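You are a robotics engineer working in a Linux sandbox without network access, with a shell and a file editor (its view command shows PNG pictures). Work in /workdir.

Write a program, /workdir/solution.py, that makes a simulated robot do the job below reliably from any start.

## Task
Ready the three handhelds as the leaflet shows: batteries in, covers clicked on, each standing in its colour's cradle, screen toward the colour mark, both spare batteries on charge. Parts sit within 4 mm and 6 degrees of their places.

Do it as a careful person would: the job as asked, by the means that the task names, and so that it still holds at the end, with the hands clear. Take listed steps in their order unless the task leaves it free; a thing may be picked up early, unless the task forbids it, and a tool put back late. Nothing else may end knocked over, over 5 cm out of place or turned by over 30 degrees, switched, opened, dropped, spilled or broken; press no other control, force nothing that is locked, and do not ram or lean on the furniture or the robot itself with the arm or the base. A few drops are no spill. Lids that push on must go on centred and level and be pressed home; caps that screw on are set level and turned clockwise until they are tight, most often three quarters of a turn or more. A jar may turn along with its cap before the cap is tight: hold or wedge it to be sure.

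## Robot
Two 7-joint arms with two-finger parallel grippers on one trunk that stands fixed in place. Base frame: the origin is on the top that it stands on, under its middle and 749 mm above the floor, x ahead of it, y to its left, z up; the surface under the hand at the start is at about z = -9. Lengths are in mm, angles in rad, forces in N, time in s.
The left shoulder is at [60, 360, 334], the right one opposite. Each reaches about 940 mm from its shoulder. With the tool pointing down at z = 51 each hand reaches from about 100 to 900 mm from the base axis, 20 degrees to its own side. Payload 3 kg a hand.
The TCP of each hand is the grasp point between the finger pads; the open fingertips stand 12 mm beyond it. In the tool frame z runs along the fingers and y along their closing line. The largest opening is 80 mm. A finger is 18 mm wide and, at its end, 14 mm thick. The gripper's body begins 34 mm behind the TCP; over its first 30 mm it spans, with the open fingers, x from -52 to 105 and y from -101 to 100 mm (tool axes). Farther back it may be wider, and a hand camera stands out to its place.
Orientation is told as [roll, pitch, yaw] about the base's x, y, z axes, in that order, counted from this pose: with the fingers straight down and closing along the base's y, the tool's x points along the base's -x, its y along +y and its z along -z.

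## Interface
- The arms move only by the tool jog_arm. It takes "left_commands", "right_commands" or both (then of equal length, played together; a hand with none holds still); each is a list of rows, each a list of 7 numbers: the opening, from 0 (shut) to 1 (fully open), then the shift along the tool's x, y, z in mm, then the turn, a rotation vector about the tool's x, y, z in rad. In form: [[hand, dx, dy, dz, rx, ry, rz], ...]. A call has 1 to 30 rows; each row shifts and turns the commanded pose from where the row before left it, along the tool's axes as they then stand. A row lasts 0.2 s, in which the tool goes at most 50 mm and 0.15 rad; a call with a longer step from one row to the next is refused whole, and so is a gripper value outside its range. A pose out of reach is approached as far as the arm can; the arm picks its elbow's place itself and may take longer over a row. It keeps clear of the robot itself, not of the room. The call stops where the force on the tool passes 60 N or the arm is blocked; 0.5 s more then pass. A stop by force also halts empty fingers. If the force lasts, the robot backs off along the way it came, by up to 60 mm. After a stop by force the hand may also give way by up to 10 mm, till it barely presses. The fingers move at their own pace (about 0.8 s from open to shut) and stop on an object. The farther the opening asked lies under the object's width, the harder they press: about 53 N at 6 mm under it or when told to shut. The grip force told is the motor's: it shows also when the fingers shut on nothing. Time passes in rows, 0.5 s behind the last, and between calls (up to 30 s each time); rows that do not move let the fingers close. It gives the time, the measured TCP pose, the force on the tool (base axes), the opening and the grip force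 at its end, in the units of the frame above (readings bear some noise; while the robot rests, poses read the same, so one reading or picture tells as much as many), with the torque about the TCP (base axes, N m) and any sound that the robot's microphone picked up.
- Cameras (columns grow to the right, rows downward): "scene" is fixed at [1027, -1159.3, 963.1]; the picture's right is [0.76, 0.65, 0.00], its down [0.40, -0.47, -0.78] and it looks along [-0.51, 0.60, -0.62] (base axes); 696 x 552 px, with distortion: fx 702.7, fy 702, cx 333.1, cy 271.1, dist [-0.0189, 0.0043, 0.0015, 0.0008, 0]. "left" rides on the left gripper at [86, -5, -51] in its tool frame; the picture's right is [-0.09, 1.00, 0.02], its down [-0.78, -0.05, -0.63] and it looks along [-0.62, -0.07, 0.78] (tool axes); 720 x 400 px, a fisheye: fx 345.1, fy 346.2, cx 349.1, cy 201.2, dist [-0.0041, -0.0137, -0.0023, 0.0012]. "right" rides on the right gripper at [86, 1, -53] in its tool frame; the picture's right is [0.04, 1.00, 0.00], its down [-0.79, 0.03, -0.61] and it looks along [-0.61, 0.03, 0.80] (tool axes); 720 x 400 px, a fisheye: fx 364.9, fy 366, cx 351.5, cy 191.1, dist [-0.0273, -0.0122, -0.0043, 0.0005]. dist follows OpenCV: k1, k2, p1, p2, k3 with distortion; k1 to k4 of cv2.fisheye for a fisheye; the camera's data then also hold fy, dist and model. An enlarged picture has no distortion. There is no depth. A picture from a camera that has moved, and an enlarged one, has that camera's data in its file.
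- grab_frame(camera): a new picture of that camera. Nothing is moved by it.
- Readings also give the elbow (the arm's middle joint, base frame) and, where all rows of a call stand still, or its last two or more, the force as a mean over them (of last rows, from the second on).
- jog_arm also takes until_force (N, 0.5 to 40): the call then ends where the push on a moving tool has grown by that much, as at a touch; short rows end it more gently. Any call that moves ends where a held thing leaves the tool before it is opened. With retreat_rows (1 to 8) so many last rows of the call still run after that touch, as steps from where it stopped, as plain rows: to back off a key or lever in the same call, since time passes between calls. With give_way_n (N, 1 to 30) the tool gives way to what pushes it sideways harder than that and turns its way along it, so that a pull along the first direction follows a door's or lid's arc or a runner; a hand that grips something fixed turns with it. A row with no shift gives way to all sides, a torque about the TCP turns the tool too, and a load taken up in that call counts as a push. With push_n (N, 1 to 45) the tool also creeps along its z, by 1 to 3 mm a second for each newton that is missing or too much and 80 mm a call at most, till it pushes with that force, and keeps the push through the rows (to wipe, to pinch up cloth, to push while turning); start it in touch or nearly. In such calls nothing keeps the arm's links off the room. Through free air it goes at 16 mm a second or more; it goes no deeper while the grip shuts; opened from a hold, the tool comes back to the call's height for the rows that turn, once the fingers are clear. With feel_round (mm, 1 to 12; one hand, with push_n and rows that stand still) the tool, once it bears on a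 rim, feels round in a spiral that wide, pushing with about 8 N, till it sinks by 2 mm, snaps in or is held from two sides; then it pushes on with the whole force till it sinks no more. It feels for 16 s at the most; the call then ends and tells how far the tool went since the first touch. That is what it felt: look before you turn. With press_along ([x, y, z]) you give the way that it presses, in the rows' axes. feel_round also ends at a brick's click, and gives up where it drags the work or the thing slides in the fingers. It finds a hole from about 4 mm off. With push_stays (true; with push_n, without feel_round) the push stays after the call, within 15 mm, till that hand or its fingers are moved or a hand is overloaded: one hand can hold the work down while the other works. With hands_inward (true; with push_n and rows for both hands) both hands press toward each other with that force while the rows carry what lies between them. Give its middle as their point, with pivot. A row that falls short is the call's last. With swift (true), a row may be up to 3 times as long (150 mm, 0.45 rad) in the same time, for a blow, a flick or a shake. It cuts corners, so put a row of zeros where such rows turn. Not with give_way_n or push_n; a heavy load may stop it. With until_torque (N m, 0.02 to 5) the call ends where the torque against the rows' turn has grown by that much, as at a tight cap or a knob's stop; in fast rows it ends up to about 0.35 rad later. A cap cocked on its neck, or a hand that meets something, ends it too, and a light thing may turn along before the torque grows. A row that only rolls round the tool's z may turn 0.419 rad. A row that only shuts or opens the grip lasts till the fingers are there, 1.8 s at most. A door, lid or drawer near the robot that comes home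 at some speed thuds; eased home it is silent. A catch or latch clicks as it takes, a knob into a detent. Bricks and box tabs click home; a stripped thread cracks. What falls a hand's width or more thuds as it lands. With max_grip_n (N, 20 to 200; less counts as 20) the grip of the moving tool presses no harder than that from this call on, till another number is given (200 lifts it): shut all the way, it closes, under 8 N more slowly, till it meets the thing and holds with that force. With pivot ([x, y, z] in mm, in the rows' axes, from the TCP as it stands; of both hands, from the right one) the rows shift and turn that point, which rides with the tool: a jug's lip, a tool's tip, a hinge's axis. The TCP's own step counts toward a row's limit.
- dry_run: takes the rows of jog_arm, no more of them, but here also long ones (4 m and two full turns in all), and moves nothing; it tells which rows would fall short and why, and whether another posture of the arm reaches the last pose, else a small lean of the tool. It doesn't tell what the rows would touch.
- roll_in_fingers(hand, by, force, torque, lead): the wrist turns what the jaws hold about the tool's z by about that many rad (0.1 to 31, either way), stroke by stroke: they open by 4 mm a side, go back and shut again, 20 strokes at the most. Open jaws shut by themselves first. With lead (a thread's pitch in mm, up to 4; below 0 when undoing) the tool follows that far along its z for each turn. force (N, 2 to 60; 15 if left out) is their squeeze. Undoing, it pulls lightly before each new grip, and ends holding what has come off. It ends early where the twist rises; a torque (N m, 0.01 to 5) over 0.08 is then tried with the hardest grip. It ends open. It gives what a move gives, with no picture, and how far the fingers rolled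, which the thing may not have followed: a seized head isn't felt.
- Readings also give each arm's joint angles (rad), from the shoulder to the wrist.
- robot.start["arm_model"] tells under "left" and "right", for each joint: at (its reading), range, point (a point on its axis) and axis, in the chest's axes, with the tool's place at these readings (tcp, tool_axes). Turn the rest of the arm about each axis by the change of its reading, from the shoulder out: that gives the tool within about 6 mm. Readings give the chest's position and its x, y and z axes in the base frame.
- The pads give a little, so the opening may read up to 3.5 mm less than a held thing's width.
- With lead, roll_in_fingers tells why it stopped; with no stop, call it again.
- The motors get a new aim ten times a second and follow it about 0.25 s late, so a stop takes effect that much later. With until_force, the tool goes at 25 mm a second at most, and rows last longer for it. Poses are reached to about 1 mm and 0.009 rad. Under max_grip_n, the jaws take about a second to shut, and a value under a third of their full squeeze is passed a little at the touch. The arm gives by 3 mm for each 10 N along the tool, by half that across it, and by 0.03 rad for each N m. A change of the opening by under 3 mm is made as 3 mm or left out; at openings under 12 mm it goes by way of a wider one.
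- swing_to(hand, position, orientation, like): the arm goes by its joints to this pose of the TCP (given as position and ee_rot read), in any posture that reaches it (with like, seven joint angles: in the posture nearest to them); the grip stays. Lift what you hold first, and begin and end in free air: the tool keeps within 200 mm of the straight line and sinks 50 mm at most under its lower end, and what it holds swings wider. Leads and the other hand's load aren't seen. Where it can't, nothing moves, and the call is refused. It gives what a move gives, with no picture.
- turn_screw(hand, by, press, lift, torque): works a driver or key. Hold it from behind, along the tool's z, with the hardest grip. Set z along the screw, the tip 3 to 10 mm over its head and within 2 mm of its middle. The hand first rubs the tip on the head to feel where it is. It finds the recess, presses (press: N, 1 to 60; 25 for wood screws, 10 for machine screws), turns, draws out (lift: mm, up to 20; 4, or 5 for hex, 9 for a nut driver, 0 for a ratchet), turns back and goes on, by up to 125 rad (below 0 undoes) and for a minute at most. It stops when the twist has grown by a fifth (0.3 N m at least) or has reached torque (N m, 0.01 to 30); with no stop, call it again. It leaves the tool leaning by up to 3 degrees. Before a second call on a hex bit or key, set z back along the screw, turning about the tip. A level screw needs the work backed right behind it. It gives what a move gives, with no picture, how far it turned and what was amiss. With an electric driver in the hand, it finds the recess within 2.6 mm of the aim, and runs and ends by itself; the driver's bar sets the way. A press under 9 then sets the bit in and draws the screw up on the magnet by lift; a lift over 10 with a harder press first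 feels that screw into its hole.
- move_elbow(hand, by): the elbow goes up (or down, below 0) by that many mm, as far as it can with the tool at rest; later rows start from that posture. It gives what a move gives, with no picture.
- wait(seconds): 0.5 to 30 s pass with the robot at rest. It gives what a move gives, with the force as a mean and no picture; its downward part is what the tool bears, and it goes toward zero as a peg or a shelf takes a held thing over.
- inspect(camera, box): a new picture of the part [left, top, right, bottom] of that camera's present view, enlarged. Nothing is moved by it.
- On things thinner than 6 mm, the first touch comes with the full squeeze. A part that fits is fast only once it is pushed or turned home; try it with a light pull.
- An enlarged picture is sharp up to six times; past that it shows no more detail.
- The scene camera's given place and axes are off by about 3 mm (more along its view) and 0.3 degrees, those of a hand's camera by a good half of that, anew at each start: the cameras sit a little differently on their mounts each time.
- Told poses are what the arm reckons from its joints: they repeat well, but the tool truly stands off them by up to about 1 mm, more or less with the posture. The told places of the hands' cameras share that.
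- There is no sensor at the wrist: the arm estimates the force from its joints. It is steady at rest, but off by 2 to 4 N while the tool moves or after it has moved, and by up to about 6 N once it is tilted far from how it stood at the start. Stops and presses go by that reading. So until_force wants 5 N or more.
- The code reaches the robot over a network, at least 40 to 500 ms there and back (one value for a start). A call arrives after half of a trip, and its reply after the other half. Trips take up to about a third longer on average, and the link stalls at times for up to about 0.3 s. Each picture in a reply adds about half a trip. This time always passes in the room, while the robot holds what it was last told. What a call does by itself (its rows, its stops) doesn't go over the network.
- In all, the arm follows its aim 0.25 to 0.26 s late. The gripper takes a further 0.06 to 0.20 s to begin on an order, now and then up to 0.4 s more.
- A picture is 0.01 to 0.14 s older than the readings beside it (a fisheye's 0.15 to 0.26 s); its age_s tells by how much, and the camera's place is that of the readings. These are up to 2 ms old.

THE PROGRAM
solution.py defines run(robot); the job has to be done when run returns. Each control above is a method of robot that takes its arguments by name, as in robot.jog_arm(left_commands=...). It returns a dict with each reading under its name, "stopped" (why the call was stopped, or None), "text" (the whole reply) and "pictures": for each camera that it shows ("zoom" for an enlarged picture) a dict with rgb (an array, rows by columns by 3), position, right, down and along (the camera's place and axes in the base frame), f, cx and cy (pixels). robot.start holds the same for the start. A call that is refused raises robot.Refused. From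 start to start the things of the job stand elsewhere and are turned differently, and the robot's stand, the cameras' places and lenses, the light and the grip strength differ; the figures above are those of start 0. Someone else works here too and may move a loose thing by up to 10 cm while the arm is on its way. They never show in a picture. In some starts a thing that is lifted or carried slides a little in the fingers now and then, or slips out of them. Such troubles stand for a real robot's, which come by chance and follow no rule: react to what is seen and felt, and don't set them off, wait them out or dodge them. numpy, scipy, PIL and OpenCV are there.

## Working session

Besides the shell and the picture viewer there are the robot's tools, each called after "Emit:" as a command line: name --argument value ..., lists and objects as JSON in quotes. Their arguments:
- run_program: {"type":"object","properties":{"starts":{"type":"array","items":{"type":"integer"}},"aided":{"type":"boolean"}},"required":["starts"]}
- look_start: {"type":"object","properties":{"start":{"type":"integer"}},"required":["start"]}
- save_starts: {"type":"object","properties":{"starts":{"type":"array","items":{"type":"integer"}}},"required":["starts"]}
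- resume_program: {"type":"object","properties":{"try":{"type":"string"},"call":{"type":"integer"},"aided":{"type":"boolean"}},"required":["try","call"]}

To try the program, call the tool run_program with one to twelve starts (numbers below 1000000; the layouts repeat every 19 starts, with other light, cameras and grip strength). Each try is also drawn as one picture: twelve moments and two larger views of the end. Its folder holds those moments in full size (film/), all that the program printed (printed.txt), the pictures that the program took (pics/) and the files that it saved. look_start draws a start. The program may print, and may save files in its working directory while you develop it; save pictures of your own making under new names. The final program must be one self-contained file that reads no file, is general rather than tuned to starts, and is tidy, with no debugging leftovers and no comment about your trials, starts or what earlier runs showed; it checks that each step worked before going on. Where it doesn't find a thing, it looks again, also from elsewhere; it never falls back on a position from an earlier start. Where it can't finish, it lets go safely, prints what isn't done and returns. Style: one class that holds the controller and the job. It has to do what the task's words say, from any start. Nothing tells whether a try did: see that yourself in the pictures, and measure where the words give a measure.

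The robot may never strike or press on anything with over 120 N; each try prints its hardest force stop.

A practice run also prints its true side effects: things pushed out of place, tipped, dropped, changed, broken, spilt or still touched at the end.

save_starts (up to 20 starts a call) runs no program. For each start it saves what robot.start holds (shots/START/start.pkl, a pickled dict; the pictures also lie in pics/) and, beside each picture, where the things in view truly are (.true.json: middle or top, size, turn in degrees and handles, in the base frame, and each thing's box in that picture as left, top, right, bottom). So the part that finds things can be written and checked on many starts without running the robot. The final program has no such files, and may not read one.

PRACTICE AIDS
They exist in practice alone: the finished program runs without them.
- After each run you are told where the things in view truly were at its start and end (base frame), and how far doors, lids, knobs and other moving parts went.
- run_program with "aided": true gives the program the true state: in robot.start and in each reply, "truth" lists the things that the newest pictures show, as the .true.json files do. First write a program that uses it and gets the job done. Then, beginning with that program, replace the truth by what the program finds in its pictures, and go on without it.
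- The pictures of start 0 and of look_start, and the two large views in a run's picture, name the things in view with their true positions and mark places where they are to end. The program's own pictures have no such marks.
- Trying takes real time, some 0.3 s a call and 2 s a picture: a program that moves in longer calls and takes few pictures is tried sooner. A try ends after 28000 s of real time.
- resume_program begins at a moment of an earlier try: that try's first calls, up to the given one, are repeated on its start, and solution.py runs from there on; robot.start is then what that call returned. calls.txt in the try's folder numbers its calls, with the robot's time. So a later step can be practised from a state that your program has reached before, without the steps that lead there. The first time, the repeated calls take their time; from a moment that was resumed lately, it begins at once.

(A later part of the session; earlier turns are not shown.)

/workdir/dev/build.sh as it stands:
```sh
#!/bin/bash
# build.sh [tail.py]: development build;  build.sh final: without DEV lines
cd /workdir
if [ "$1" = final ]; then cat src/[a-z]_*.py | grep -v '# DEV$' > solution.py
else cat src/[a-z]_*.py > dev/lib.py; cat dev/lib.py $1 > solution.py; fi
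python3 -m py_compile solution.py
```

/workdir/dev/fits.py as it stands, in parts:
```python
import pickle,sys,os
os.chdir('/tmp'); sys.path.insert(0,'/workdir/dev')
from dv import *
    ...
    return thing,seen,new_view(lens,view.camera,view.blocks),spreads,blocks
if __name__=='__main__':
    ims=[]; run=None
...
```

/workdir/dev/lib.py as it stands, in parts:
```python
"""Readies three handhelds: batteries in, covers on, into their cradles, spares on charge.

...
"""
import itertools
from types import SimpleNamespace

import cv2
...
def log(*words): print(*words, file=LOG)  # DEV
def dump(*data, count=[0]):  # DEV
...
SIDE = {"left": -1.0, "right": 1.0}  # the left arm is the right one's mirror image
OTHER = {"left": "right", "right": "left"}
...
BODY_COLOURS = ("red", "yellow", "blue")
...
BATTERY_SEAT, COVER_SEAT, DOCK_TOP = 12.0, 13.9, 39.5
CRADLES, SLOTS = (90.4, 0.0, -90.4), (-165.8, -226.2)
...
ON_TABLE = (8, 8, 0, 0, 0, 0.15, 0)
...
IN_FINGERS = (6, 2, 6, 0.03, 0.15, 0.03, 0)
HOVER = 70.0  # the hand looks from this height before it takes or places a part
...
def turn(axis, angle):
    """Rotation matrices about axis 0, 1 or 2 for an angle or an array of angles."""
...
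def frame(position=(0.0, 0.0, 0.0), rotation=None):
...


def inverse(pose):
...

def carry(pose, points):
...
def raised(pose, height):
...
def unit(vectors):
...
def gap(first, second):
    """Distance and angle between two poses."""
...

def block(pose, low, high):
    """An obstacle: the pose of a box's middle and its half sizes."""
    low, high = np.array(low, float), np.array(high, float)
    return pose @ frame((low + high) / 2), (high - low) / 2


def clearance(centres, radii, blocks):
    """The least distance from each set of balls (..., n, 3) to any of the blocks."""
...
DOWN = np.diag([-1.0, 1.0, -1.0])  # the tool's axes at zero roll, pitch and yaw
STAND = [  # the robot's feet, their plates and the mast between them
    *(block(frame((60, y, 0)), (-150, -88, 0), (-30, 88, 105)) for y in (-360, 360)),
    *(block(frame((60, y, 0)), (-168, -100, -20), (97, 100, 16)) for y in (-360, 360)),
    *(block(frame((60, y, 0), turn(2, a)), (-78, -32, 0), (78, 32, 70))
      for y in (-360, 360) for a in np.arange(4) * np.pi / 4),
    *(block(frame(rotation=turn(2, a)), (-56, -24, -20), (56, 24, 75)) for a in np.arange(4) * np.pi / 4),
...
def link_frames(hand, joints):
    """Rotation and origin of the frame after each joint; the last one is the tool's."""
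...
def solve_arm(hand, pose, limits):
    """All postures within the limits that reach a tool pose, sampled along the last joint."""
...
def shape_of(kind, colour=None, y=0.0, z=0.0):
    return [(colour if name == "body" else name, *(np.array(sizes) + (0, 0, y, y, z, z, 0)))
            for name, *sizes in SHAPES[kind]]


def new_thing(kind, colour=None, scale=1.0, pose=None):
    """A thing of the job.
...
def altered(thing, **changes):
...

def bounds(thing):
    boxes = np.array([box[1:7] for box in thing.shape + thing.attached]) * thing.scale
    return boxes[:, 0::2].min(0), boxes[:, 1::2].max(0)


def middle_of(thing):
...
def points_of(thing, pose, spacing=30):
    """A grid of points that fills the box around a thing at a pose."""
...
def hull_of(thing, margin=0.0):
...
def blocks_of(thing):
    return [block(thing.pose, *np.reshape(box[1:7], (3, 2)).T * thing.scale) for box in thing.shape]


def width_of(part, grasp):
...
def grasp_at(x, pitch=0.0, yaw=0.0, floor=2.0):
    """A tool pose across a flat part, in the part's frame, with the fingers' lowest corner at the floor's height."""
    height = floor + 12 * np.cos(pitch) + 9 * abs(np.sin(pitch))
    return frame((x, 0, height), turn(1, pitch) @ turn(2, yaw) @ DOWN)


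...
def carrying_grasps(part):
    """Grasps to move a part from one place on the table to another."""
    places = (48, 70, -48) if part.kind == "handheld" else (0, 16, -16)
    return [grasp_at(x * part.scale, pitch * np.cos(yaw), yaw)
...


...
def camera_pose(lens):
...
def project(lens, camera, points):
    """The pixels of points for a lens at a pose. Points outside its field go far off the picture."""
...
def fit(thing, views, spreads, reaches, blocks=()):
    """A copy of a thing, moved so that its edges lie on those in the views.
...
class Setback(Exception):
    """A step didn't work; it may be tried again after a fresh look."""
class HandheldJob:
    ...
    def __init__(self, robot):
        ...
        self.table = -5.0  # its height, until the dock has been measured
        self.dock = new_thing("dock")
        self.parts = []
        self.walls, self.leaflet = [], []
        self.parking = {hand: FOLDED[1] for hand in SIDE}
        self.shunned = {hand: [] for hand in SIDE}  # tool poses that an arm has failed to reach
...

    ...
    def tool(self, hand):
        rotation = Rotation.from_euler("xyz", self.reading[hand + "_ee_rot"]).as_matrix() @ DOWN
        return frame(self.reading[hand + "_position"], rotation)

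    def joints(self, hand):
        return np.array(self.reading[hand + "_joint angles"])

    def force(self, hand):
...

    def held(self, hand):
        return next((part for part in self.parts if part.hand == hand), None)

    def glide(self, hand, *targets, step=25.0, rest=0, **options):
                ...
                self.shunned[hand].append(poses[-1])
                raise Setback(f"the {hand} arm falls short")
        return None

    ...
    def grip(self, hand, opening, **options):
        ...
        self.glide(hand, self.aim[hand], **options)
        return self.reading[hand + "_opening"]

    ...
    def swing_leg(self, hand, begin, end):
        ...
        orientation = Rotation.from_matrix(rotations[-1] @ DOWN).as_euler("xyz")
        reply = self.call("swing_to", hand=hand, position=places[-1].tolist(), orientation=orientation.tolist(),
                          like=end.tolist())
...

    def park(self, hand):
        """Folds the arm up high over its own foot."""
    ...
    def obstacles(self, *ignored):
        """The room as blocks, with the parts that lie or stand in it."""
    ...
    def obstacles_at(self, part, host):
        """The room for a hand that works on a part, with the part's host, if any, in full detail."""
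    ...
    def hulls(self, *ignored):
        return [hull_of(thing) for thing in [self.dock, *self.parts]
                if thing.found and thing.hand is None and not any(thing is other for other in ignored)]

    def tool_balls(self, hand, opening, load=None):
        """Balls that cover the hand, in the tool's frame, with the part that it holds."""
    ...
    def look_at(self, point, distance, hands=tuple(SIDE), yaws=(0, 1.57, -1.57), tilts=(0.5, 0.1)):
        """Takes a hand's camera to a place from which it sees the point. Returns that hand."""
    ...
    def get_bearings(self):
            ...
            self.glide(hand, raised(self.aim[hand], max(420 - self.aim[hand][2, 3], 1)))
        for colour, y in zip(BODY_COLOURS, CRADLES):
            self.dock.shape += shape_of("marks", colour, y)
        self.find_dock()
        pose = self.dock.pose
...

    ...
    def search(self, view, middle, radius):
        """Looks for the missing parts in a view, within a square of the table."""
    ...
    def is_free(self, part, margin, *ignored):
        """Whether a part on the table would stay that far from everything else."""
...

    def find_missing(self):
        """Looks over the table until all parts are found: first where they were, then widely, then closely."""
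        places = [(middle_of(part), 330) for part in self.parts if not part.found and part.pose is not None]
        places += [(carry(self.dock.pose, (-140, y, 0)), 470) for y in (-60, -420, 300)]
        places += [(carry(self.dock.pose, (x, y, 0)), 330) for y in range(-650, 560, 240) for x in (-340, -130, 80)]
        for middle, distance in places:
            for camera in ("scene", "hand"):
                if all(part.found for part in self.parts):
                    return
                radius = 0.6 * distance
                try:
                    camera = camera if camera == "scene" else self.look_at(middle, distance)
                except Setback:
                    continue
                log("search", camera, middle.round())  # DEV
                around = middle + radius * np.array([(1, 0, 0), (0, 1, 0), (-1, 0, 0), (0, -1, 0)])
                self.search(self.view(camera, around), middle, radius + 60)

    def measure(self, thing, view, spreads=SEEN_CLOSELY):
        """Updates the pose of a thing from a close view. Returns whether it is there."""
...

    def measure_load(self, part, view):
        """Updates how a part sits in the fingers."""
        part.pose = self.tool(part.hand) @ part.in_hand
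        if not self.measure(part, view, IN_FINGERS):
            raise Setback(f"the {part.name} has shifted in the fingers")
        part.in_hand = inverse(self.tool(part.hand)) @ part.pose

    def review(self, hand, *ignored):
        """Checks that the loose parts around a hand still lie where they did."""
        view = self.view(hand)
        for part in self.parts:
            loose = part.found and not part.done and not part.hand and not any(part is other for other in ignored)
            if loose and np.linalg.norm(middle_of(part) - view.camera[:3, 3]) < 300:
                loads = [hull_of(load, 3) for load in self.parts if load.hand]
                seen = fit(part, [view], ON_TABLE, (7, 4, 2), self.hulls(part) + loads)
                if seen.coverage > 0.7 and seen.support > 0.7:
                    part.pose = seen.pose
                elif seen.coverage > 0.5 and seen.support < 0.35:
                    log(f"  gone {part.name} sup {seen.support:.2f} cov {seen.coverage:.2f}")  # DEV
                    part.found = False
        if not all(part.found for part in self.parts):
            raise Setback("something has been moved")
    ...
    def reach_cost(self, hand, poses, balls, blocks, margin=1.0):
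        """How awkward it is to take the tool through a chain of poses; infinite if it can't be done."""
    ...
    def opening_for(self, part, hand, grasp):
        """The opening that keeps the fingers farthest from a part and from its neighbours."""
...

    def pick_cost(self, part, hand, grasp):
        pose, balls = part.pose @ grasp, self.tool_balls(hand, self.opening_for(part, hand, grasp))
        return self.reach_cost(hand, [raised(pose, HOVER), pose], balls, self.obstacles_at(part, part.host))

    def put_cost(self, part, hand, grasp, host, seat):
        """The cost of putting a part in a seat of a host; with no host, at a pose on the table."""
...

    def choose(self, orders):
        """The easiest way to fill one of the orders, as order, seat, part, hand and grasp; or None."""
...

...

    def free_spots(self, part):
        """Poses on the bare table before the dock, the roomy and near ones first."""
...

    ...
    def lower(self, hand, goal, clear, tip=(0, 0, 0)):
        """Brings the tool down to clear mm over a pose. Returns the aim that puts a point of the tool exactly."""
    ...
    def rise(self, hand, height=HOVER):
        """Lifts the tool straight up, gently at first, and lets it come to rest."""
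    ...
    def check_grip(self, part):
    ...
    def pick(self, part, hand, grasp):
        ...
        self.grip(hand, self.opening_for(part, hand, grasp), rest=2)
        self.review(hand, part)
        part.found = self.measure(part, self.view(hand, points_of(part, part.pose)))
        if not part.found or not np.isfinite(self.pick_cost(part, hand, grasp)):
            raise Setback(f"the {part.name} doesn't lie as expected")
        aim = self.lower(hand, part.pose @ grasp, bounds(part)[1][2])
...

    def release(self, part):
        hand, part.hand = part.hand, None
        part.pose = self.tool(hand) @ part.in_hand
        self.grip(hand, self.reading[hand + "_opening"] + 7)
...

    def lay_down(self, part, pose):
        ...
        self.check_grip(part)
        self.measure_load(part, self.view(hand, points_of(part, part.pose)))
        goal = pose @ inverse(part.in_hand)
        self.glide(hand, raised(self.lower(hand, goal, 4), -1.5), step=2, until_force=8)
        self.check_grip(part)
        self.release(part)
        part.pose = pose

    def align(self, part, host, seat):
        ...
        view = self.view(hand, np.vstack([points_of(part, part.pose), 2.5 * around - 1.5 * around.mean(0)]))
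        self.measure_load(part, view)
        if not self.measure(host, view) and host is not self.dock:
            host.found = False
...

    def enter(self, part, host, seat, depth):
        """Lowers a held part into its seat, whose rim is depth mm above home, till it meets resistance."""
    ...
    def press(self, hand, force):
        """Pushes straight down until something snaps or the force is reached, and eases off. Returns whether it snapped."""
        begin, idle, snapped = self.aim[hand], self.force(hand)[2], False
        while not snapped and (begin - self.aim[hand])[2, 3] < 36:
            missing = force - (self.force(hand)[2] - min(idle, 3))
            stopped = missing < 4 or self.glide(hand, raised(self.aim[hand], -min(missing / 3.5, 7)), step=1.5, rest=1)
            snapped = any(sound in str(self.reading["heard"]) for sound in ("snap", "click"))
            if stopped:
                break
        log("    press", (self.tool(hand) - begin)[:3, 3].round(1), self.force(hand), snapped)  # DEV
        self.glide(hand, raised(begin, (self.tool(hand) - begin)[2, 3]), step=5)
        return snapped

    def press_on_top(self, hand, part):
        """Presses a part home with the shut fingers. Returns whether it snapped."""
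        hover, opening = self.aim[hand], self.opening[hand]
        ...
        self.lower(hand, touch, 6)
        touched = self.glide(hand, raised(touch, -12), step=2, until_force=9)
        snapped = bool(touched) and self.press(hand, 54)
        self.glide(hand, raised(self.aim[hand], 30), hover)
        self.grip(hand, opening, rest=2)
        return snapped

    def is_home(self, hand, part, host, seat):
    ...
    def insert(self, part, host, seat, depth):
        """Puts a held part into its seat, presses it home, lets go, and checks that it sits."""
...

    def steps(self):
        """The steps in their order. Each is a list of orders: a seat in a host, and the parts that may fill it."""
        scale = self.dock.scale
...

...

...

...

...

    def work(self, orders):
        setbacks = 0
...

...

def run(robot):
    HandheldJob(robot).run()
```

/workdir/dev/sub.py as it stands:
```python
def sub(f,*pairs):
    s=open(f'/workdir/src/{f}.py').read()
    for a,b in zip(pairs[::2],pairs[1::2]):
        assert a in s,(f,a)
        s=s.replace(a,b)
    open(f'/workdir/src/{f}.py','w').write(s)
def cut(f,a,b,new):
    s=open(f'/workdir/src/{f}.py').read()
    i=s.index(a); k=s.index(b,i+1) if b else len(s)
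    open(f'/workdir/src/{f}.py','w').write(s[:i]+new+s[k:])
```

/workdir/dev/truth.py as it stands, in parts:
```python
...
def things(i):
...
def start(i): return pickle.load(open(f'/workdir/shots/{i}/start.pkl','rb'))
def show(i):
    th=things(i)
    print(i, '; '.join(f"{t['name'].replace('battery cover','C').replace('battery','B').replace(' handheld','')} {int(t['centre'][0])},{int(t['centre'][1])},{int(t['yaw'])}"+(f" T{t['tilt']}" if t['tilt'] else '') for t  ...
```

```bash
cd /workdir && python3 - <<'E'
exec(open('dev/sub.py').read())
sub('a_head','import itertools\n','import itertools\nfrom contextlib import suppress\n')
sub('e_things','turn(1, pitch) @ turn(2, yaw) @ DOWN)','turn(2, yaw) @ turn(1, pitch) @ DOWN)',
'''    return [block(thing.pose, *np.reshape(box[1:7], (3, 2)).T * thing.scale) for box in thing.shape]''',
'''    return [block(thing.pose, *np.reshape(box[1:7], (3, 2)).T * thing.scale) for box in thing.shape if box[6] - box[5] > 1]''',
'''def bounds(thing):''','''def among(thing, others):
    return any(thing is other for other in others)


def bounds(thing):''')
cut('e_things','''    places = (48, 70, -48)''',None,'''    places = [(x, yaw) for x in ((48, 70, -48) if part.kind == "handheld" else (0, 18, -18)) for yaw in (0, np.pi)]
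    if part.kind == "battery":
        places += [(0, np.pi / 2), (0, -np.pi / 2)]
    return [grasp_at(x * part.scale, pitch, yaw) for pitch in (0, 0.45, -0.25, 0.85) for x, yaw in places]
''')
sub('f_arm','not any(thing is other for other in ignored)','not among(thing, ignored)',
'''        self.parts = []
''','''        self.parts, self.steps = [], []
''',
'''    def held(self, hand):
        return next((part for part in self.parts if part.hand == hand), None)
''','''    def held(self, *hands):
        return next((part for part in self.parts if part.hand in hands), None)

    def loose_parts(self):
        return [part for part in self.parts if part.found and not part.done and not part.hand]
''')
cut('g_look','''    def find_missing''','''    def measure(self''','''    def find_missing(self):
        """Looks over the table until all parts are found: first where they were, then widely, then closely."""
        places = [(middle_of(part), 330) for part in self.parts if not part.found and part.pose is not None]
        places += [(carry(self.dock.pose, (-140, y, 0)), 470) for y in (-60, -420, 300)]
        places += [(carry(self.dock.pose, (x, y, 0)), 330) for y in range(-650, 560, 240) for x in (-340, -130, 80)]
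        for (middle, distance), camera in itertools.product(places, ("scene", "hand")):
            if all(part.found for part in self.parts):
                return
            middle, radius = np.array((*middle[:2], self.table)), 0.6 * distance
            with suppress(Setback):
                if camera == "hand":
                    camera = self.look_at(middle, distance, [hand for hand in SIDE if not self.held(OTHER[hand])])
                log("search", camera, middle.round())  # DEV
                self.search(self.view(camera, circle(middle, radius)), middle, radius + 60)
        self.parts = [part for part in self.parts if part.found]  # the job goes on without the others

''')
cut('g_look','''    def measure_load''',None,'''    def measure_load(self, part, view):
        """Updates how a part sits in the fingers. Returns whether it was seen there."""
        part.pose = self.tool(part.hand) @ part.in_hand
        seen = self.measure(part, view, IN_FINGERS)
        part.in_hand = inverse(self.tool(part.hand)) @ part.pose
        return seen

    def review(self, view, middle, *ignored):
        """Checks that the loose parts around a point still lie where they did. Returns whether they all do."""
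        loads = [hull_of(load, 3) for load in self.parts if load.hand]
        for part in self.loose_parts():
            if not among(part, ignored) and np.linalg.norm((middle_of(part) - middle)[:2]) < 260:
                seen = fit(part, [view], ON_TABLE, (7, 4, 2), self.hulls(part) + loads)
                if seen.coverage > 0.7 and seen.support > 0.7:
                    part.pose = seen.pose
                elif seen.coverage > 0.5 and seen.support < 0.35:
                    log(f"  gone {part.name} sup {seen.support:.2f} cov {seen.coverage:.2f}")  # DEV
                    part.found = False
        return all(part.found for part in self.parts)

''')
sub('d_geom','''def block(pose''','''def circle(middle, radius):
    return middle + turn(2, np.arange(8) * np.pi / 4) @ (radius, 0, 0)


def block(pose''')
cut('h_plan','''    def pick_cost''','''    def put_cost''','''    def pick_cost(self, part, hand, grasp):
        pose, balls = part.pose @ grasp, self.tool_balls(hand, self.opening_for(part, hand, grasp))
        return self.reach_cost(hand, [raised(pose, HOVER), pose], balls, self.obstacles_at(part, part.host) + blocks_of(part))

''')
cut('h_plan','''    def choose''','''    def free_spots''','''    def ways_into(self, order, load=None):
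        """The ways to fill an order with the load or else with any part, as cost, hand, grasp and seat."""
        ways = []
        for hand, grasp in [(load.hand, inverse(load.in_hand))] if load else itertools.product(SIDE, order.grasps):
            costs = [self.put_cost(load or order.parts[0], hand, grasp, order.host, seat) for seat in order.seats]
            if np.isfinite(min(costs)):
                ways.append((min(costs), hand, grasp, order.seats[np.argmin(costs)]))
        return ways

    def choose(self, orders):
        """The easiest way to fill one of the orders, as order, seat, part, hand and grasp; or None."""
        load, picks, best, least = self.held(*SIDE), {}, None, np.inf
        for order in orders:
            parts = [part for part in ([load] if load else self.loose_parts()) if among(part, order.parts)]
            for (cost, hand, grasp, seat), part in itertools.product(self.ways_into(order, load) if parts else [], parts):
                key = id(part), hand, grasp.tobytes()
                if key not in picks:
                    picks[key] = 0 if load else self.pick_cost(part, hand, grasp)
                cost += picks[key] + np.dot(gap(part.pose, order.host.pose @ seat), (0.001, 0.1))
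                if cost < least:
                    best, least = (order, seat, part, hand, grasp), cost
        log(f"choose cost {least:.2f}", best and (best[0].name, best[3], middle_of(best[2]).round()))  # DEV
        return best

    def make_room(self, orders):
        """Lays down a part that can't go in as it is held, moves one that lies badly, or else one that is in the way."""
        load, blocked = self.held(*SIDE), []
        for order in orders:
            ways = self.ways_into(order)
            needed = [part for part in self.loose_parts() if among(part, order.parts if ways else [order.host])]
            for part in [load] if load else needed:
                if self.relocate(part, [orders] + [step for step in self.steps if not among(order, step)]):
                    return
            blocked += [middle_of(part) for part in needed] + ([] if ways else [(order.host.pose @ order.seats[0])[:3, 3]])
        nearness = [(np.linalg.norm(middle_of(part) - place), part) for part in self.loose_parts() for place in blocked]
        neighbours = [part for distance, part in sorted(nearness, key=lambda pair: pair[0]) if 1 < distance < 180]
        if not any(self.relocate(part, avoided=blocked) for part in ([load] if load else neighbours)):
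            raise Setback("no hand gets at the parts")

    def prospect(self, part, orders):
        """A function that tells how hard it is to go on with one of the orders from wherever a part lies."""
        takes = {(hand, grasp.tobytes()): (cost, hand, grasp) for order in orders if among(part, order.parts)
                 for cost, hand, grasp, _ in self.ways_into(order)}.values()
        fills = [order for order in orders if order.host is part]

        def cost():
            costs = [cost + self.pick_cost(part, hand, grasp) for cost, hand, grasp in takes]
            costs += [way[0] for order in fills for way in self.ways_into(order)]
            return min(costs, default=np.inf if fills else 0)

        return cost

''')
cut('h_plan','''    def free_spots''',None,'''    def free_spots(self, part, avoided):
        """Poses on the bare table before the dock, away from the avoided points, the roomy and near ones first."""
        spots, blocks = [], self.obstacles(part)[1:] + [(frame(point), np.full(3, 110)) for point in avoided]
        for x, y, yaw in itertools.product(range(-330, -90, 45), range(-480, 420, 45), np.arange(12) * np.pi / 6):
            pose = frame((*carry(self.dock.pose, (x, y, 0))[:2], self.table), turn(2, yaw))
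            room = clearance(points_of(part, pose, 20), 0, blocks)
            if room > 15:
                distance, angle = gap(part.pose, pose)
                spots.append((distance / 400 + angle / 6 + 40 / room + self.random.random() / 2, pose))
        return [pose for _, pose in sorted(spots, key=lambda pair: pair[0])]

    def relocate(self, part, steps=([],), avoided=()):
        """Lays a part on a free spot that suits the first of the steps, and the others if it can. Returns whether it did."""
        if part.hand:
            holds = [(0.0, part.hand, inverse(part.in_hand))]
        else:
            holds = [(self.pick_cost(part, hand, grasp) + 0.05 * rank, hand, grasp)
                     for rank, grasp in enumerate(carrying_grasps(part)) for hand in SIDE]
            holds = sorted((hold for hold in holds if np.isfinite(hold[0])), key=lambda hold: hold[0])[:4]
        now, *later = (self.prospect(part, [order for order in orders if order.host.found]) for orders in steps)
        before, plans = dict(vars(part)), []
        for pose in self.free_spots(part, avoided)[:400] if holds else []:
            part.pose, part.hand, part.host = pose, None, None
            onward = now()
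            if np.isfinite(onward):
                costs = [cost + self.put_cost(part, hand, grasp, None, pose) for cost, hand, grasp in holds]
                if np.isfinite(min(costs)):
                    onward += sum(min(cost(), 5) for cost in later) / 2 + gap(before["pose"], pose)[0] / 1000
                    plans.append((min(costs) + onward, *holds[np.argmin(costs)][1:], pose))
            if len(plans) >= 15:
                break
        vars(part).update(before)
        if plans:
            _, hand, grasp, pose = min(plans, key=lambda plan: plan[0])
            log(f"relocate {part.name} {hand} {part.pose[:2, 3].round()} -> {pose[:2, 3].round()} cost {_:.2f}")  # DEV
            if not part.hand:
                self.pick(part, hand, grasp)
            self.lay_down(part, pose)
        return bool(plans)

''')
sub('i_handle','''        self.review(hand, part)
        part.found = self.measure(part, self.view(hand, points_of(part, part.pose)))
        if not part.found or not np.isfinite(self.pick_cost(part, hand, grasp)):
''','''        part.found = self.measure(part, self.view(hand, points_of(part, part.pose)))
        if not self.review(self.view(hand), middle_of(part), part) or not np.isfinite(self.pick_cost(part, hand, grasp)):
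''',
'''        self.measure_load(part, self.view(hand, points_of(part, part.pose)))
        goal = pose @ inverse(part.in_hand)
        self.glide(hand, raised(self.lower(hand, goal, 4), -1.5), step=2, until_force=8)
        self.check_grip(part)
        self.release(part)
        part.pose = pose
''','''        seen = self.measure_load(part, self.view(hand, points_of(part, part.pose)))
        goal = pose @ inverse(part.in_hand)
        if not self.glide(hand, raised(goal, 6), until_force=10):
            self.glide(hand, raised(goal, -1.5), step=2, until_force=8)
        self.check_grip(part)
        if seen and (self.tool(hand) - goal)[2, 3] > 5:
            self.shunned[hand].append(goal)
            raise Setback(f"something lies under the {part.name}")
        self.release(part)
        part.pose, part.found = pose, seen
''',
'''        self.measure_load(part, view)
        if not self.measure(host''','''        if not self.measure_load(part, view):
            self.relocate(part)
            raise Setback(f"the {part.name} has shifted in the fingers")
        if not self.measure(host''',
'''        begin, idle, snapped = self.aim[hand], self.force(hand)[2], False
        while not snapped and (begin - self.aim[hand])[2, 3] < 36:
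            missing = force - (self.force(hand)[2] - min(idle, 3))
            stopped = missing < 4 or self.glide(hand, raised(self.aim[hand], -min(missing / 3.5, 7)), step=1.5, rest=1)
            snapped = any(sound in str(self.reading["heard"]) for sound in ("snap", "click"))
            if stopped:
                break
        log("    press", (self.tool(hand) - begin)[:3, 3].round(1), self.force(hand), snapped)  # DEV
        self.glide(hand, raised(begin, (self.tool(hand) - begin)[2, 3]), step=5)
        return snapped
''','''        begin, idle = self.aim[hand], min(self.force(hand)[2], 3)
        while not self.snapped and (begin - self.aim[hand])[2, 3] < 36:
            missing = force - (self.force(hand)[2] - idle)
            if missing < 4 or self.glide(hand, raised(self.aim[hand], -min(missing / 3.5, 7)), step=1.5, rest=1):
                break
        log("    press", (self.tool(hand) - begin)[:3, 3].round(1), self.force(hand), self.snapped)  # DEV
        self.glide(hand, raised(begin, (self.tool(hand) - begin)[2, 3]), step=5)
''',' and eases off. Returns whether it snapped."""',' and eases off."""',
'with the shut fingers. Returns whether it snapped."""','with the shut fingers."""',
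'''        touched = self.glide(hand, raised(touch, -12), step=2, until_force=9)
        snapped = bool(touched) and self.press(hand, 54)
''','''        if self.glide(hand, raised(touch, -12), step=2, until_force=9):
            self.press(hand, 54)
''','''        self.grip(hand, opening, rest=2)
        return snapped
''','''        self.grip(hand, opening, rest=2)
''')
cut('i_handle','''        hand = part.hand
        self.enter(part''',None,'''        hand, self.snapped = part.hand, False
        self.enter(part, host, seat, depth)
        self.press(hand, 12 if host is self.dock else 50)
        if host is not self.dock and (self.tool(hand) @ part.in_hand - host.pose @ seat)[2, 3] < -7:
            host.found = False
            raise Setback(f"the {host.name} is no longer under the {part.name}")
        self.release(part)
        part.host = host
        if not self.is_home(hand, part, host, seat) or (part.kind == "cover" and not self.snapped) or (host is self.dock and part.kind == "battery"):
            self.snapped = False
            self.press_on_top(hand, part)
            if not self.is_home(hand, part, host, seat) and not (host is self.dock and part.kind == "battery"):
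                raise Setback(f"the {part.name} isn't home")
        part.done = True
        if host is not self.dock:
            host.attached = host.attached + shape_of(part.kind, z=seat[2, 3] / host.scale)
            self.parts = [other for other in self.parts if other is not part]

    def recover(self):
        """After a setback: notes a lost part, takes a low hand clear, and looks at what lies around it."""
        for hand in SIDE:
            with suppress(Setback):
                if self.held(hand):
                    self.check_grip(self.held(hand))
            with suppress(Setback):
                if not self.held(hand) and self.opening[hand] == 0:
                    self.grip(hand, self.reading[hand + "_opening"] + 12)
                balls = self.tool_balls(hand, self.reading[hand + "_opening"], self.held(hand))
                room = clearance(carry(self.tool(hand), balls[:, :3]), balls[:, 3], self.obstacles()[:1] + self.hulls())
                if room < 35:
                    self.rise(hand)
                if room < 150:
                    middle = np.array((*self.tool(hand)[:2, 3], self.table))
                    self.review(self.view("scene", circle(middle, 260)), middle)
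                    self.review(self.view(hand), middle)

''')
sub('j_job','''    def steps(self):''','''    def list_steps(self):''','''        return [
            [order''','''        self.steps = [
            [order''','"""The steps in their order. Each','"""Lists the parts, and the steps in their order. Each')
cut('j_job','''    def work(''','''def run(robot)''','''    def advance(self, step):
        """Fills one order of a step, or moves a part so that one can be filled."""
        self.find_missing()
        import pickle; pickle.dump(({k: v for k, v in vars(self).items() if k not in ("robot", "lenses", "reading")}, {k: v for k, v in self.reading.items() if k != "pictures"}), open(f"state{int(self.reading['clock']):04d}.pkl", "wb"))  # DEV
        orders = [order for order in step if order.host.found]
        plan = self.choose(orders)
        if not plan:
            self.make_room(orders)
            return
        order, seat, part, hand, grasp = plan
        if not part.hand:
            self.pick(part, hand, grasp)
        self.insert(part, order.host, seat, order.depth)
        step[:] = [other for other in step if other is not order]

    def persist(self, action, *arguments):
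        """Does something, trying again after each setback until there have been too many in a row."""
        for _ in range(6):
            try:
                return action(*arguments)
            except (Setback, self.robot.Refused) as setback:
                log("SETBACK", setback)  # DEV
                reason = str(setback)
                self.recover()
        raise Setback(reason)

    def withdraw(self):
        """Sets down what a hand still holds, and takes both arms out of the way."""
        for hand in SIDE:
            with suppress(Setback):
                if self.held(hand):
                    self.relocate(self.held(hand))
            with suppress(Setback):
                if self.held(hand):
                    self.glide(hand, raised(self.aim[hand], self.table - self.aim[hand][2, 3]), until_force=8)
                    self.release(self.held(hand))
        for hand in SIDE:
            with suppress(Setback):
                self.park(hand)

    def run(self):
        try:
            self.persist(self.get_bearings)
            self.list_steps()
            for step in self.steps:
                for _ in range(8 * len(step)):
                    if step:
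                        self.persist(self.advance, step)
                if step:
                    raise Setback("moving the parts about doesn't help")
        except Setback as setback:
            left = [order.name for step in self.steps for order in step] or ["the whole job"]
            print(f"Stopped, as {setback}. Not done: {', '.join(left)}.")
        self.withdraw()


''')
sub('g_look','''        for colour, y in zip(BODY_COLOURS, CRADLES):
            self.dock.shape += shape_of("marks", colour, y)
''','')
sub('f_arm','''        self.dock = new_thing("dock")
''','''        self.dock = new_thing("dock")
        for colour, y in zip(BODY_COLOURS, CRADLES):
            self.dock.shape += shape_of("marks", colour, y)
''')
E
dev/build.sh; cat > dev/fake.py <<'E'
"""Offline planner test: fake.py first last [move]"""
import sys,os,time,pickle; os.makedirs('/tmp/fk%d'%os.getpid(),exist_ok=True); os.chdir('/tmp/fk%d'%os.getpid()); sys.path.insert(0,'/workdir/dev')
os.environ['OMP_NUM_THREADS']=os.environ['OPENBLAS_NUM_THREADS']='1'
import lib; from lib import *
import truth
DOCKS=pickle.load(open('/workdir/dev/docks.pkl','rb'))
class Fake(HandheldJob):
    def setup(s,i,seed):
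        s.i=i; s.rng=np.random.default_rng(seed+100*i); s.seed=seed; s.events=[]; s.costs=[]
    def put(s,hand,q,pose):
        s.reading[hand+'_joint angles']=list(q); s.reading[hand+'_position']=pose[:3,3].copy()
        s.reading[hand+'_ee_rot']=Rotation.from_matrix(pose[:3,:3]@DOWN).as_euler('xyz')
    def call(s,control,**a):
        if control=='swing_to':
            q=np.array(a['like']); s.put(a['hand'],q,frame(*link_frames(a['hand'],q)[-1][::-1]))
        return {'stopped':None,'text':''}
    def glide(s,hand,*targets,**o):
        for t in targets:
            J=solve_arm(hand,t,s.limits[hand])
            if not len(J): s.shunned[hand].append(t); raise Setback('falls short')
            s.put(hand,J[np.linalg.norm(J-s.joints(hand),axis=1).argmin()],t); s.aim[hand]=t
    def grip(s,hand,opening,**o):
        s.opening[hand]=opening; s.reading[hand+'_opening']=opening or s.width; return s.reading[hand+'_opening']
    def pick(s,part,hand,grasp):
        s.width=width_of(part,grasp); s.costs.append(s.pick_cost(part,hand,grasp)); super().pick(part,hand,grasp)
    def view(s,*a): return None
    def measure(s,*a): return True
    def review(s,*a): return True
    def is_home(s,*a): return True
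    def press(s,*a): pass
    def calibrate(s,*a): pass
    def recover(s):
        s.events.append('SB:'+str(sys.exc_info()[1])); super().recover()
    def lay_down(s,part,pose):
        s.events.append('r'+part.name[:3]); super().lay_down(part,pose)
    def find_dock(s):
        th=truth.things(s.i); s.table=np.median([t['foot_top_z'][0] for t in th])
        s.dock.pose=DOCKS[s.i].copy(); s.dock.found=True
        s.dock.scale=max(t['size'][1] for t in th if 'handheld' in t['name'])/155.3
    def measure_dock(s):
        for y in (-165,45): s.look_at(carry(s.dock.pose,(0,y,DOCK_TOP)),210,tuple(SIDE),(0,),(0.3,))
        low, high = bounds(s.dock); s.walls.append(block(s.dock.pose, (-12, low[1] - 20, 0), (12, high[1] + 20, 8)))
    def measure_leaflet(s):
        s.look_at(carry(s.dock.pose, (200, -50, 130)), 470, yaws=(0,), tilts=(0.0, -0.2, 0.2))
        t=[t for k in (s.i,s.i%19,s.i%19+19) for t in truth.things(k) if t['name']=='leaflet'][0]
        yaw=np.radians(t['yaw']+90); R=turn(2,yaw)
        n=R@(-0.866,0,0.5); al=unit(np.cross((0,0,1),n)); sheet=frame(np.array(t['centre'])+R@(-25,0,0),np.c_[al,np.cross(n,al),n])
        w=max(t['size'][:2])/2+20; s.leaflet=[block(sheet,(-w,-500,-200),(w,185,3))]
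    def find_missing(s):
        if all(p.found for p in s.parts): return
        for k in (s.i,s.i%19,s.i%19+19):
            for t in truth.things(k):
                name=t['name'].replace('battery cover','cover')
                p=next((p for p in s.parts if p.name==name and not p.found),None)
                if p and all(np.linalg.norm(middle_of(o)[:2]-t['centre'][:2])>25 for o in s.parts if o.found):
                    R=turn(2,np.radians(t['yaw']+90)+(np.pi*s.rng.integers(2) if s.seed else 0)); mid=np.mean(bounds(p),0)*(1,1,0)
                    p.pose=frame(np.r_[t['centre'][:2],s.table]-R@mid,R); p.found=True
        s.parts=[p for p in s.parts if p.found]
        for p in s.rng.choice(len(s.parts),3 if s.seed else 0,replace=False):
            p=s.parts[p]
            for _ in range(30):
                q=altered(p,pose=frame(turn(2,s.rng.random()*6.3)@(s.rng.uniform(40,100),0,0))@p.pose@frame(rotation=turn(2,s.rng.normal(0,.3))))
                if s.is_free(q,8,p): p.pose=q.pose; break
if __name__=='__main__':
  seed=int(sys.argv[1])
  for i in map(int,sys.argv[2:]):
    class R: start=truth.start(i); Refused=KeyboardInterrupt
    j=Fake(R); j.setup(i,seed); t=time.time(); j.run()
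    print(i,f"{time.time()-t:.0f}s left {sum(map(len,j.steps))} maxpick {max(j.costs,default=0):.1f}",' '.join(j.events),[(p.name,middle_of(p).round()[:2].tolist()) for p in j.loose_parts()],flush=True)
E
(timeout 560 python3 dev/fake.py 0 0 1 2 3 4 5 6 7 8 9 > /tmp/f1.txt 2>&1 &  timeout 560 python3 dev/fake.py 0 10 11 12 13 14 15 16 17 18 > /tmp/f2.txt 2>&1; wait; cat /tmp/f1.txt /tmp/f2.txt | cut -c1-400)
```

```text
0 26s left 0 maxpick 3.3 SB:the left arm finds no clear way rbat rcov rred []
Stopped, as no hand gets at the parts. Not done: the blue handheld's cover, the red handheld in its cradle, the yellow handheld in its cradle, the blue handheld in its cradle, a spare battery, a spare battery.
1 19s left 6 maxpick 1.6 rbat rcov SB:no hand gets at the parts SB:no hand gets at the parts SB:no hand gets at the parts SB:no hand gets at the parts SB:no hand gets at the parts SB:no hand gets at the parts [('red handheld', [301.0, -186.0]), ('yellow handheld', [280.0, 11.0]), ('blue handheld', [248.0, -274.0]), ('battery', [437.0, -641.0]), ('battery', [454.0, -522.0]), ('cover', [132.0, 219.0
Stopped, as no hand gets at the parts. Not done: a spare battery.
2 33s left 1 maxpick 3.1 rred ryel rblu SB:the right arm finds no clear way SB:the left arm finds no clear way SB:no hand gets at the parts SB:no hand gets at the parts SB:no hand gets at the parts SB:no hand gets at the parts [('battery', [142.0, -226.0])]
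3 38s left 0 maxpick 3.6 rred rblu rbat rbat SB:the right arm finds no clear way rbat []
Stopped, as no hand gets at the parts. Not done: the red handheld in its cradle, a spare battery, a spare battery.
4 31s left 3 maxpick 2.7 rcov ryel rblu SB:no hand gets at the parts SB:no hand gets at the parts SB:no hand gets at the parts SB:no hand gets at the parts SB:no hand gets at the parts SB:no hand gets at the parts [('red handheld', [254.0, 194.0]), ('battery', [87.0, -103.0]), ('battery', [506.0, -120.0])]
Stopped, as the right arm finds no clear way. Not done: the red handheld in its cradle, the yellow handheld in its cradle, the blue handheld in its cradle, a spare battery, a spare battery.
5 21s left 5 maxpick 1.3 rred SB:the right arm finds no clear way SB:the right arm finds no clear way SB:the right arm finds no clear way SB:the right arm finds no clear way SB:the right arm finds no clear way SB:the right arm finds no clear way [('red handheld', [202.0, 145.0]), ('yellow handheld', [265.0, 8.0]), ('blue handheld', [296.0, -176.0]), ('battery', [262.0, -308.0]), ('battery', [313.0
Stopped, as no hand gets at the parts. Not done: a spare battery.
6 36s left 1 maxpick 2.6 rcov rcov ryel rblu SB:no hand gets at the parts SB:no hand gets at the parts SB:no hand gets at the parts SB:no hand gets at the parts SB:no hand gets at the parts SB:no hand gets at the parts [('battery', [129.0, 472.0])]
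Stopped, as no hand gets at the parts. Not done: the blue handheld in its cradle, a spare battery, a spare battery.
7 40s left 3 maxpick 2.8 rred ryel rcov SB:the right arm finds no clear way SB:the left arm finds no clear way SB:no hand gets at the parts SB:no hand gets at the parts SB:no hand gets at the parts SB:no hand gets at the parts [('blue handheld', [255.0, 359.0]), ('battery', [120.0, 533.0]), ('battery', [123.0, 121.0])]
8 63s left 0 maxpick 3.6 rblu SB:the left arm finds no clear way rblu SB:the right arm finds no clear way rred ryel []
9 32s left 0 maxpick 4.7 rcov rcov rred rblu []
10 54s left 0 maxpick 3.1 SB:the left arm finds no clear way rred SB:the left arm finds no clear way rred SB:the right arm finds no clear way ryel rblu rbat rbat []
Stopped, as no hand gets at the parts. Not done: a spare battery.
11 38s left 1 maxpick 1.7 ryel rcov rblu rbat SB:no hand gets at the parts SB:no hand gets at the parts SB:no hand gets at the parts SB:no hand gets at the parts SB:no hand gets at the parts SB:no hand gets at the parts [('battery', [79.0, 480.0])]
12 36s left 0 maxpick 2.0 rred rcov ryel rblu rbat []
Stopped, as no hand gets at the parts. Not done: a spare battery.
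13 47s left 1 maxpick 2.9 rblu rbat rcov rred ryel SB:no hand gets at the parts SB:no hand gets at the parts SB:no hand gets at the parts SB:no hand gets at the parts SB:no hand gets at the parts SB:no hand gets at the parts [('battery', [113.0, -231.0])]
Stopped, as no hand gets at the parts. Not done: the red handheld in its cradle, the blue handheld in its cradle, a spare battery, a spare battery.
14 23s left 4 maxpick 3.8 SB:the right arm finds no clear way ryel rbat SB:no hand gets at the parts SB:no hand gets at the parts SB:no hand gets at the parts SB:no hand gets at the parts SB:no hand gets at the parts SB:no hand gets at the parts [('red handheld', [248.0, 383.0]), ('blue handheld', [244.0, 298.0]), ('battery', [106.0, -35.0]), ('battery', [231.0, 592.0])]
Stopped, as no hand gets at the parts. Not done: a spare battery.
15 31s left 1 maxpick 2.1 rbat rcov rcov rbat SB:no hand gets at the parts SB:no hand gets at the parts SB:no hand gets at the parts SB:no hand gets at the parts SB:no hand gets at the parts SB:no hand gets at the parts []
Stopped, as no hand gets at the parts. Not done: a spare battery.
16 62s left 1 maxpick 4.5 rred SB:the left arm finds no clear way ryel rblu SB:the left arm finds no clear way SB:the left arm finds no clear way SB:the right arm finds no clear way rbat SB:no hand gets at the parts SB:no hand gets at the parts SB:no hand gets at the parts SB:no hand gets at the parts SB:no hand gets at the parts SB:no hand gets at the parts [('battery', [-14.0, -216.0])]
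Stopped, as no hand gets at the parts. Not done: the blue handheld's cover, the red handheld in its cradle, the yellow handheld in its cradle, the blue handheld in its cradle, a spare battery, a spare battery.
17 38s left 6 maxpick 4.5 SB:the left arm finds no clear way SB:the left arm finds no clear way SB:the right arm finds no clear way SB:the left arm finds no clear way SB:no hand gets at the parts SB:no hand gets at the parts [('red handheld', [290.0, 53.0]), ('yellow handheld', [209.0, -139.0]), ('blue handheld', [267.0, 175.0]), ('battery', [128.0, 33.0]), ('battery', [183.0, -333.0]), ('cover', 
Stopped, as no hand gets at the parts. Not done: a spare battery.
18 32s left 1 maxpick 2.9 rcov rred ryel rblu rbat SB:no hand gets at the parts SB:no hand gets at the parts SB:no hand gets at the parts SB:no hand gets at the parts SB:no hand gets at the parts SB:no hand gets at the parts [('battery', [107.0, 244.0])]
```

```bash
cd /workdir && cat > /tmp/st.py <<'E'
import sys,os; os.chdir('/tmp'); sys.path.insert(0,'/workdir/dev')
from lib import *
import truth
tiles=[]
for i in (9,1,14,4):
    p=truth.start(i)['pictures']['scene']; cam=camera_pose(p)
    c=project(p,cam,np.array([0,0,130.])); K=4
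    x0,y0=int(max(c[0]-100,0)),int(max(c[1]-70,0))
    im=cv2.resize(p['rgb'][y0:y0+140,x0:x0+200,::-1],None,fx=K,fy=K,interpolation=cv2.INTER_CUBIC).copy()
    for pose,half in STAND[-2:]+STAND[:4]:
        for a in itertools.product((-1,1),repeat=3):
            for k in range(3):
                if a[k]<0:
                    b=np.array(a);b[k]=1
                    q=(project(p,cam,carry(pose,[a*half,b*half]))-(x0,y0)+.5)*K
                    cv2.line(im,tuple(q[0].astype(int)),tuple(q[1].astype(int)),(0,255,0),1)
    print(i,cam[:3,3].round()); tiles.append(im)
cv2.imwrite('/workdir/dev/a.png',np.vstack([np.hstack(tiles[:2]),np.hstack(tiles[2:])]))
E
python3 /tmp/st.py
```

```text
9 [ -8. 746. 753.]
1 [-662.  524.  822.]
14 [-253. -357.  804.]
4 [ 174. -584.  714.]
```

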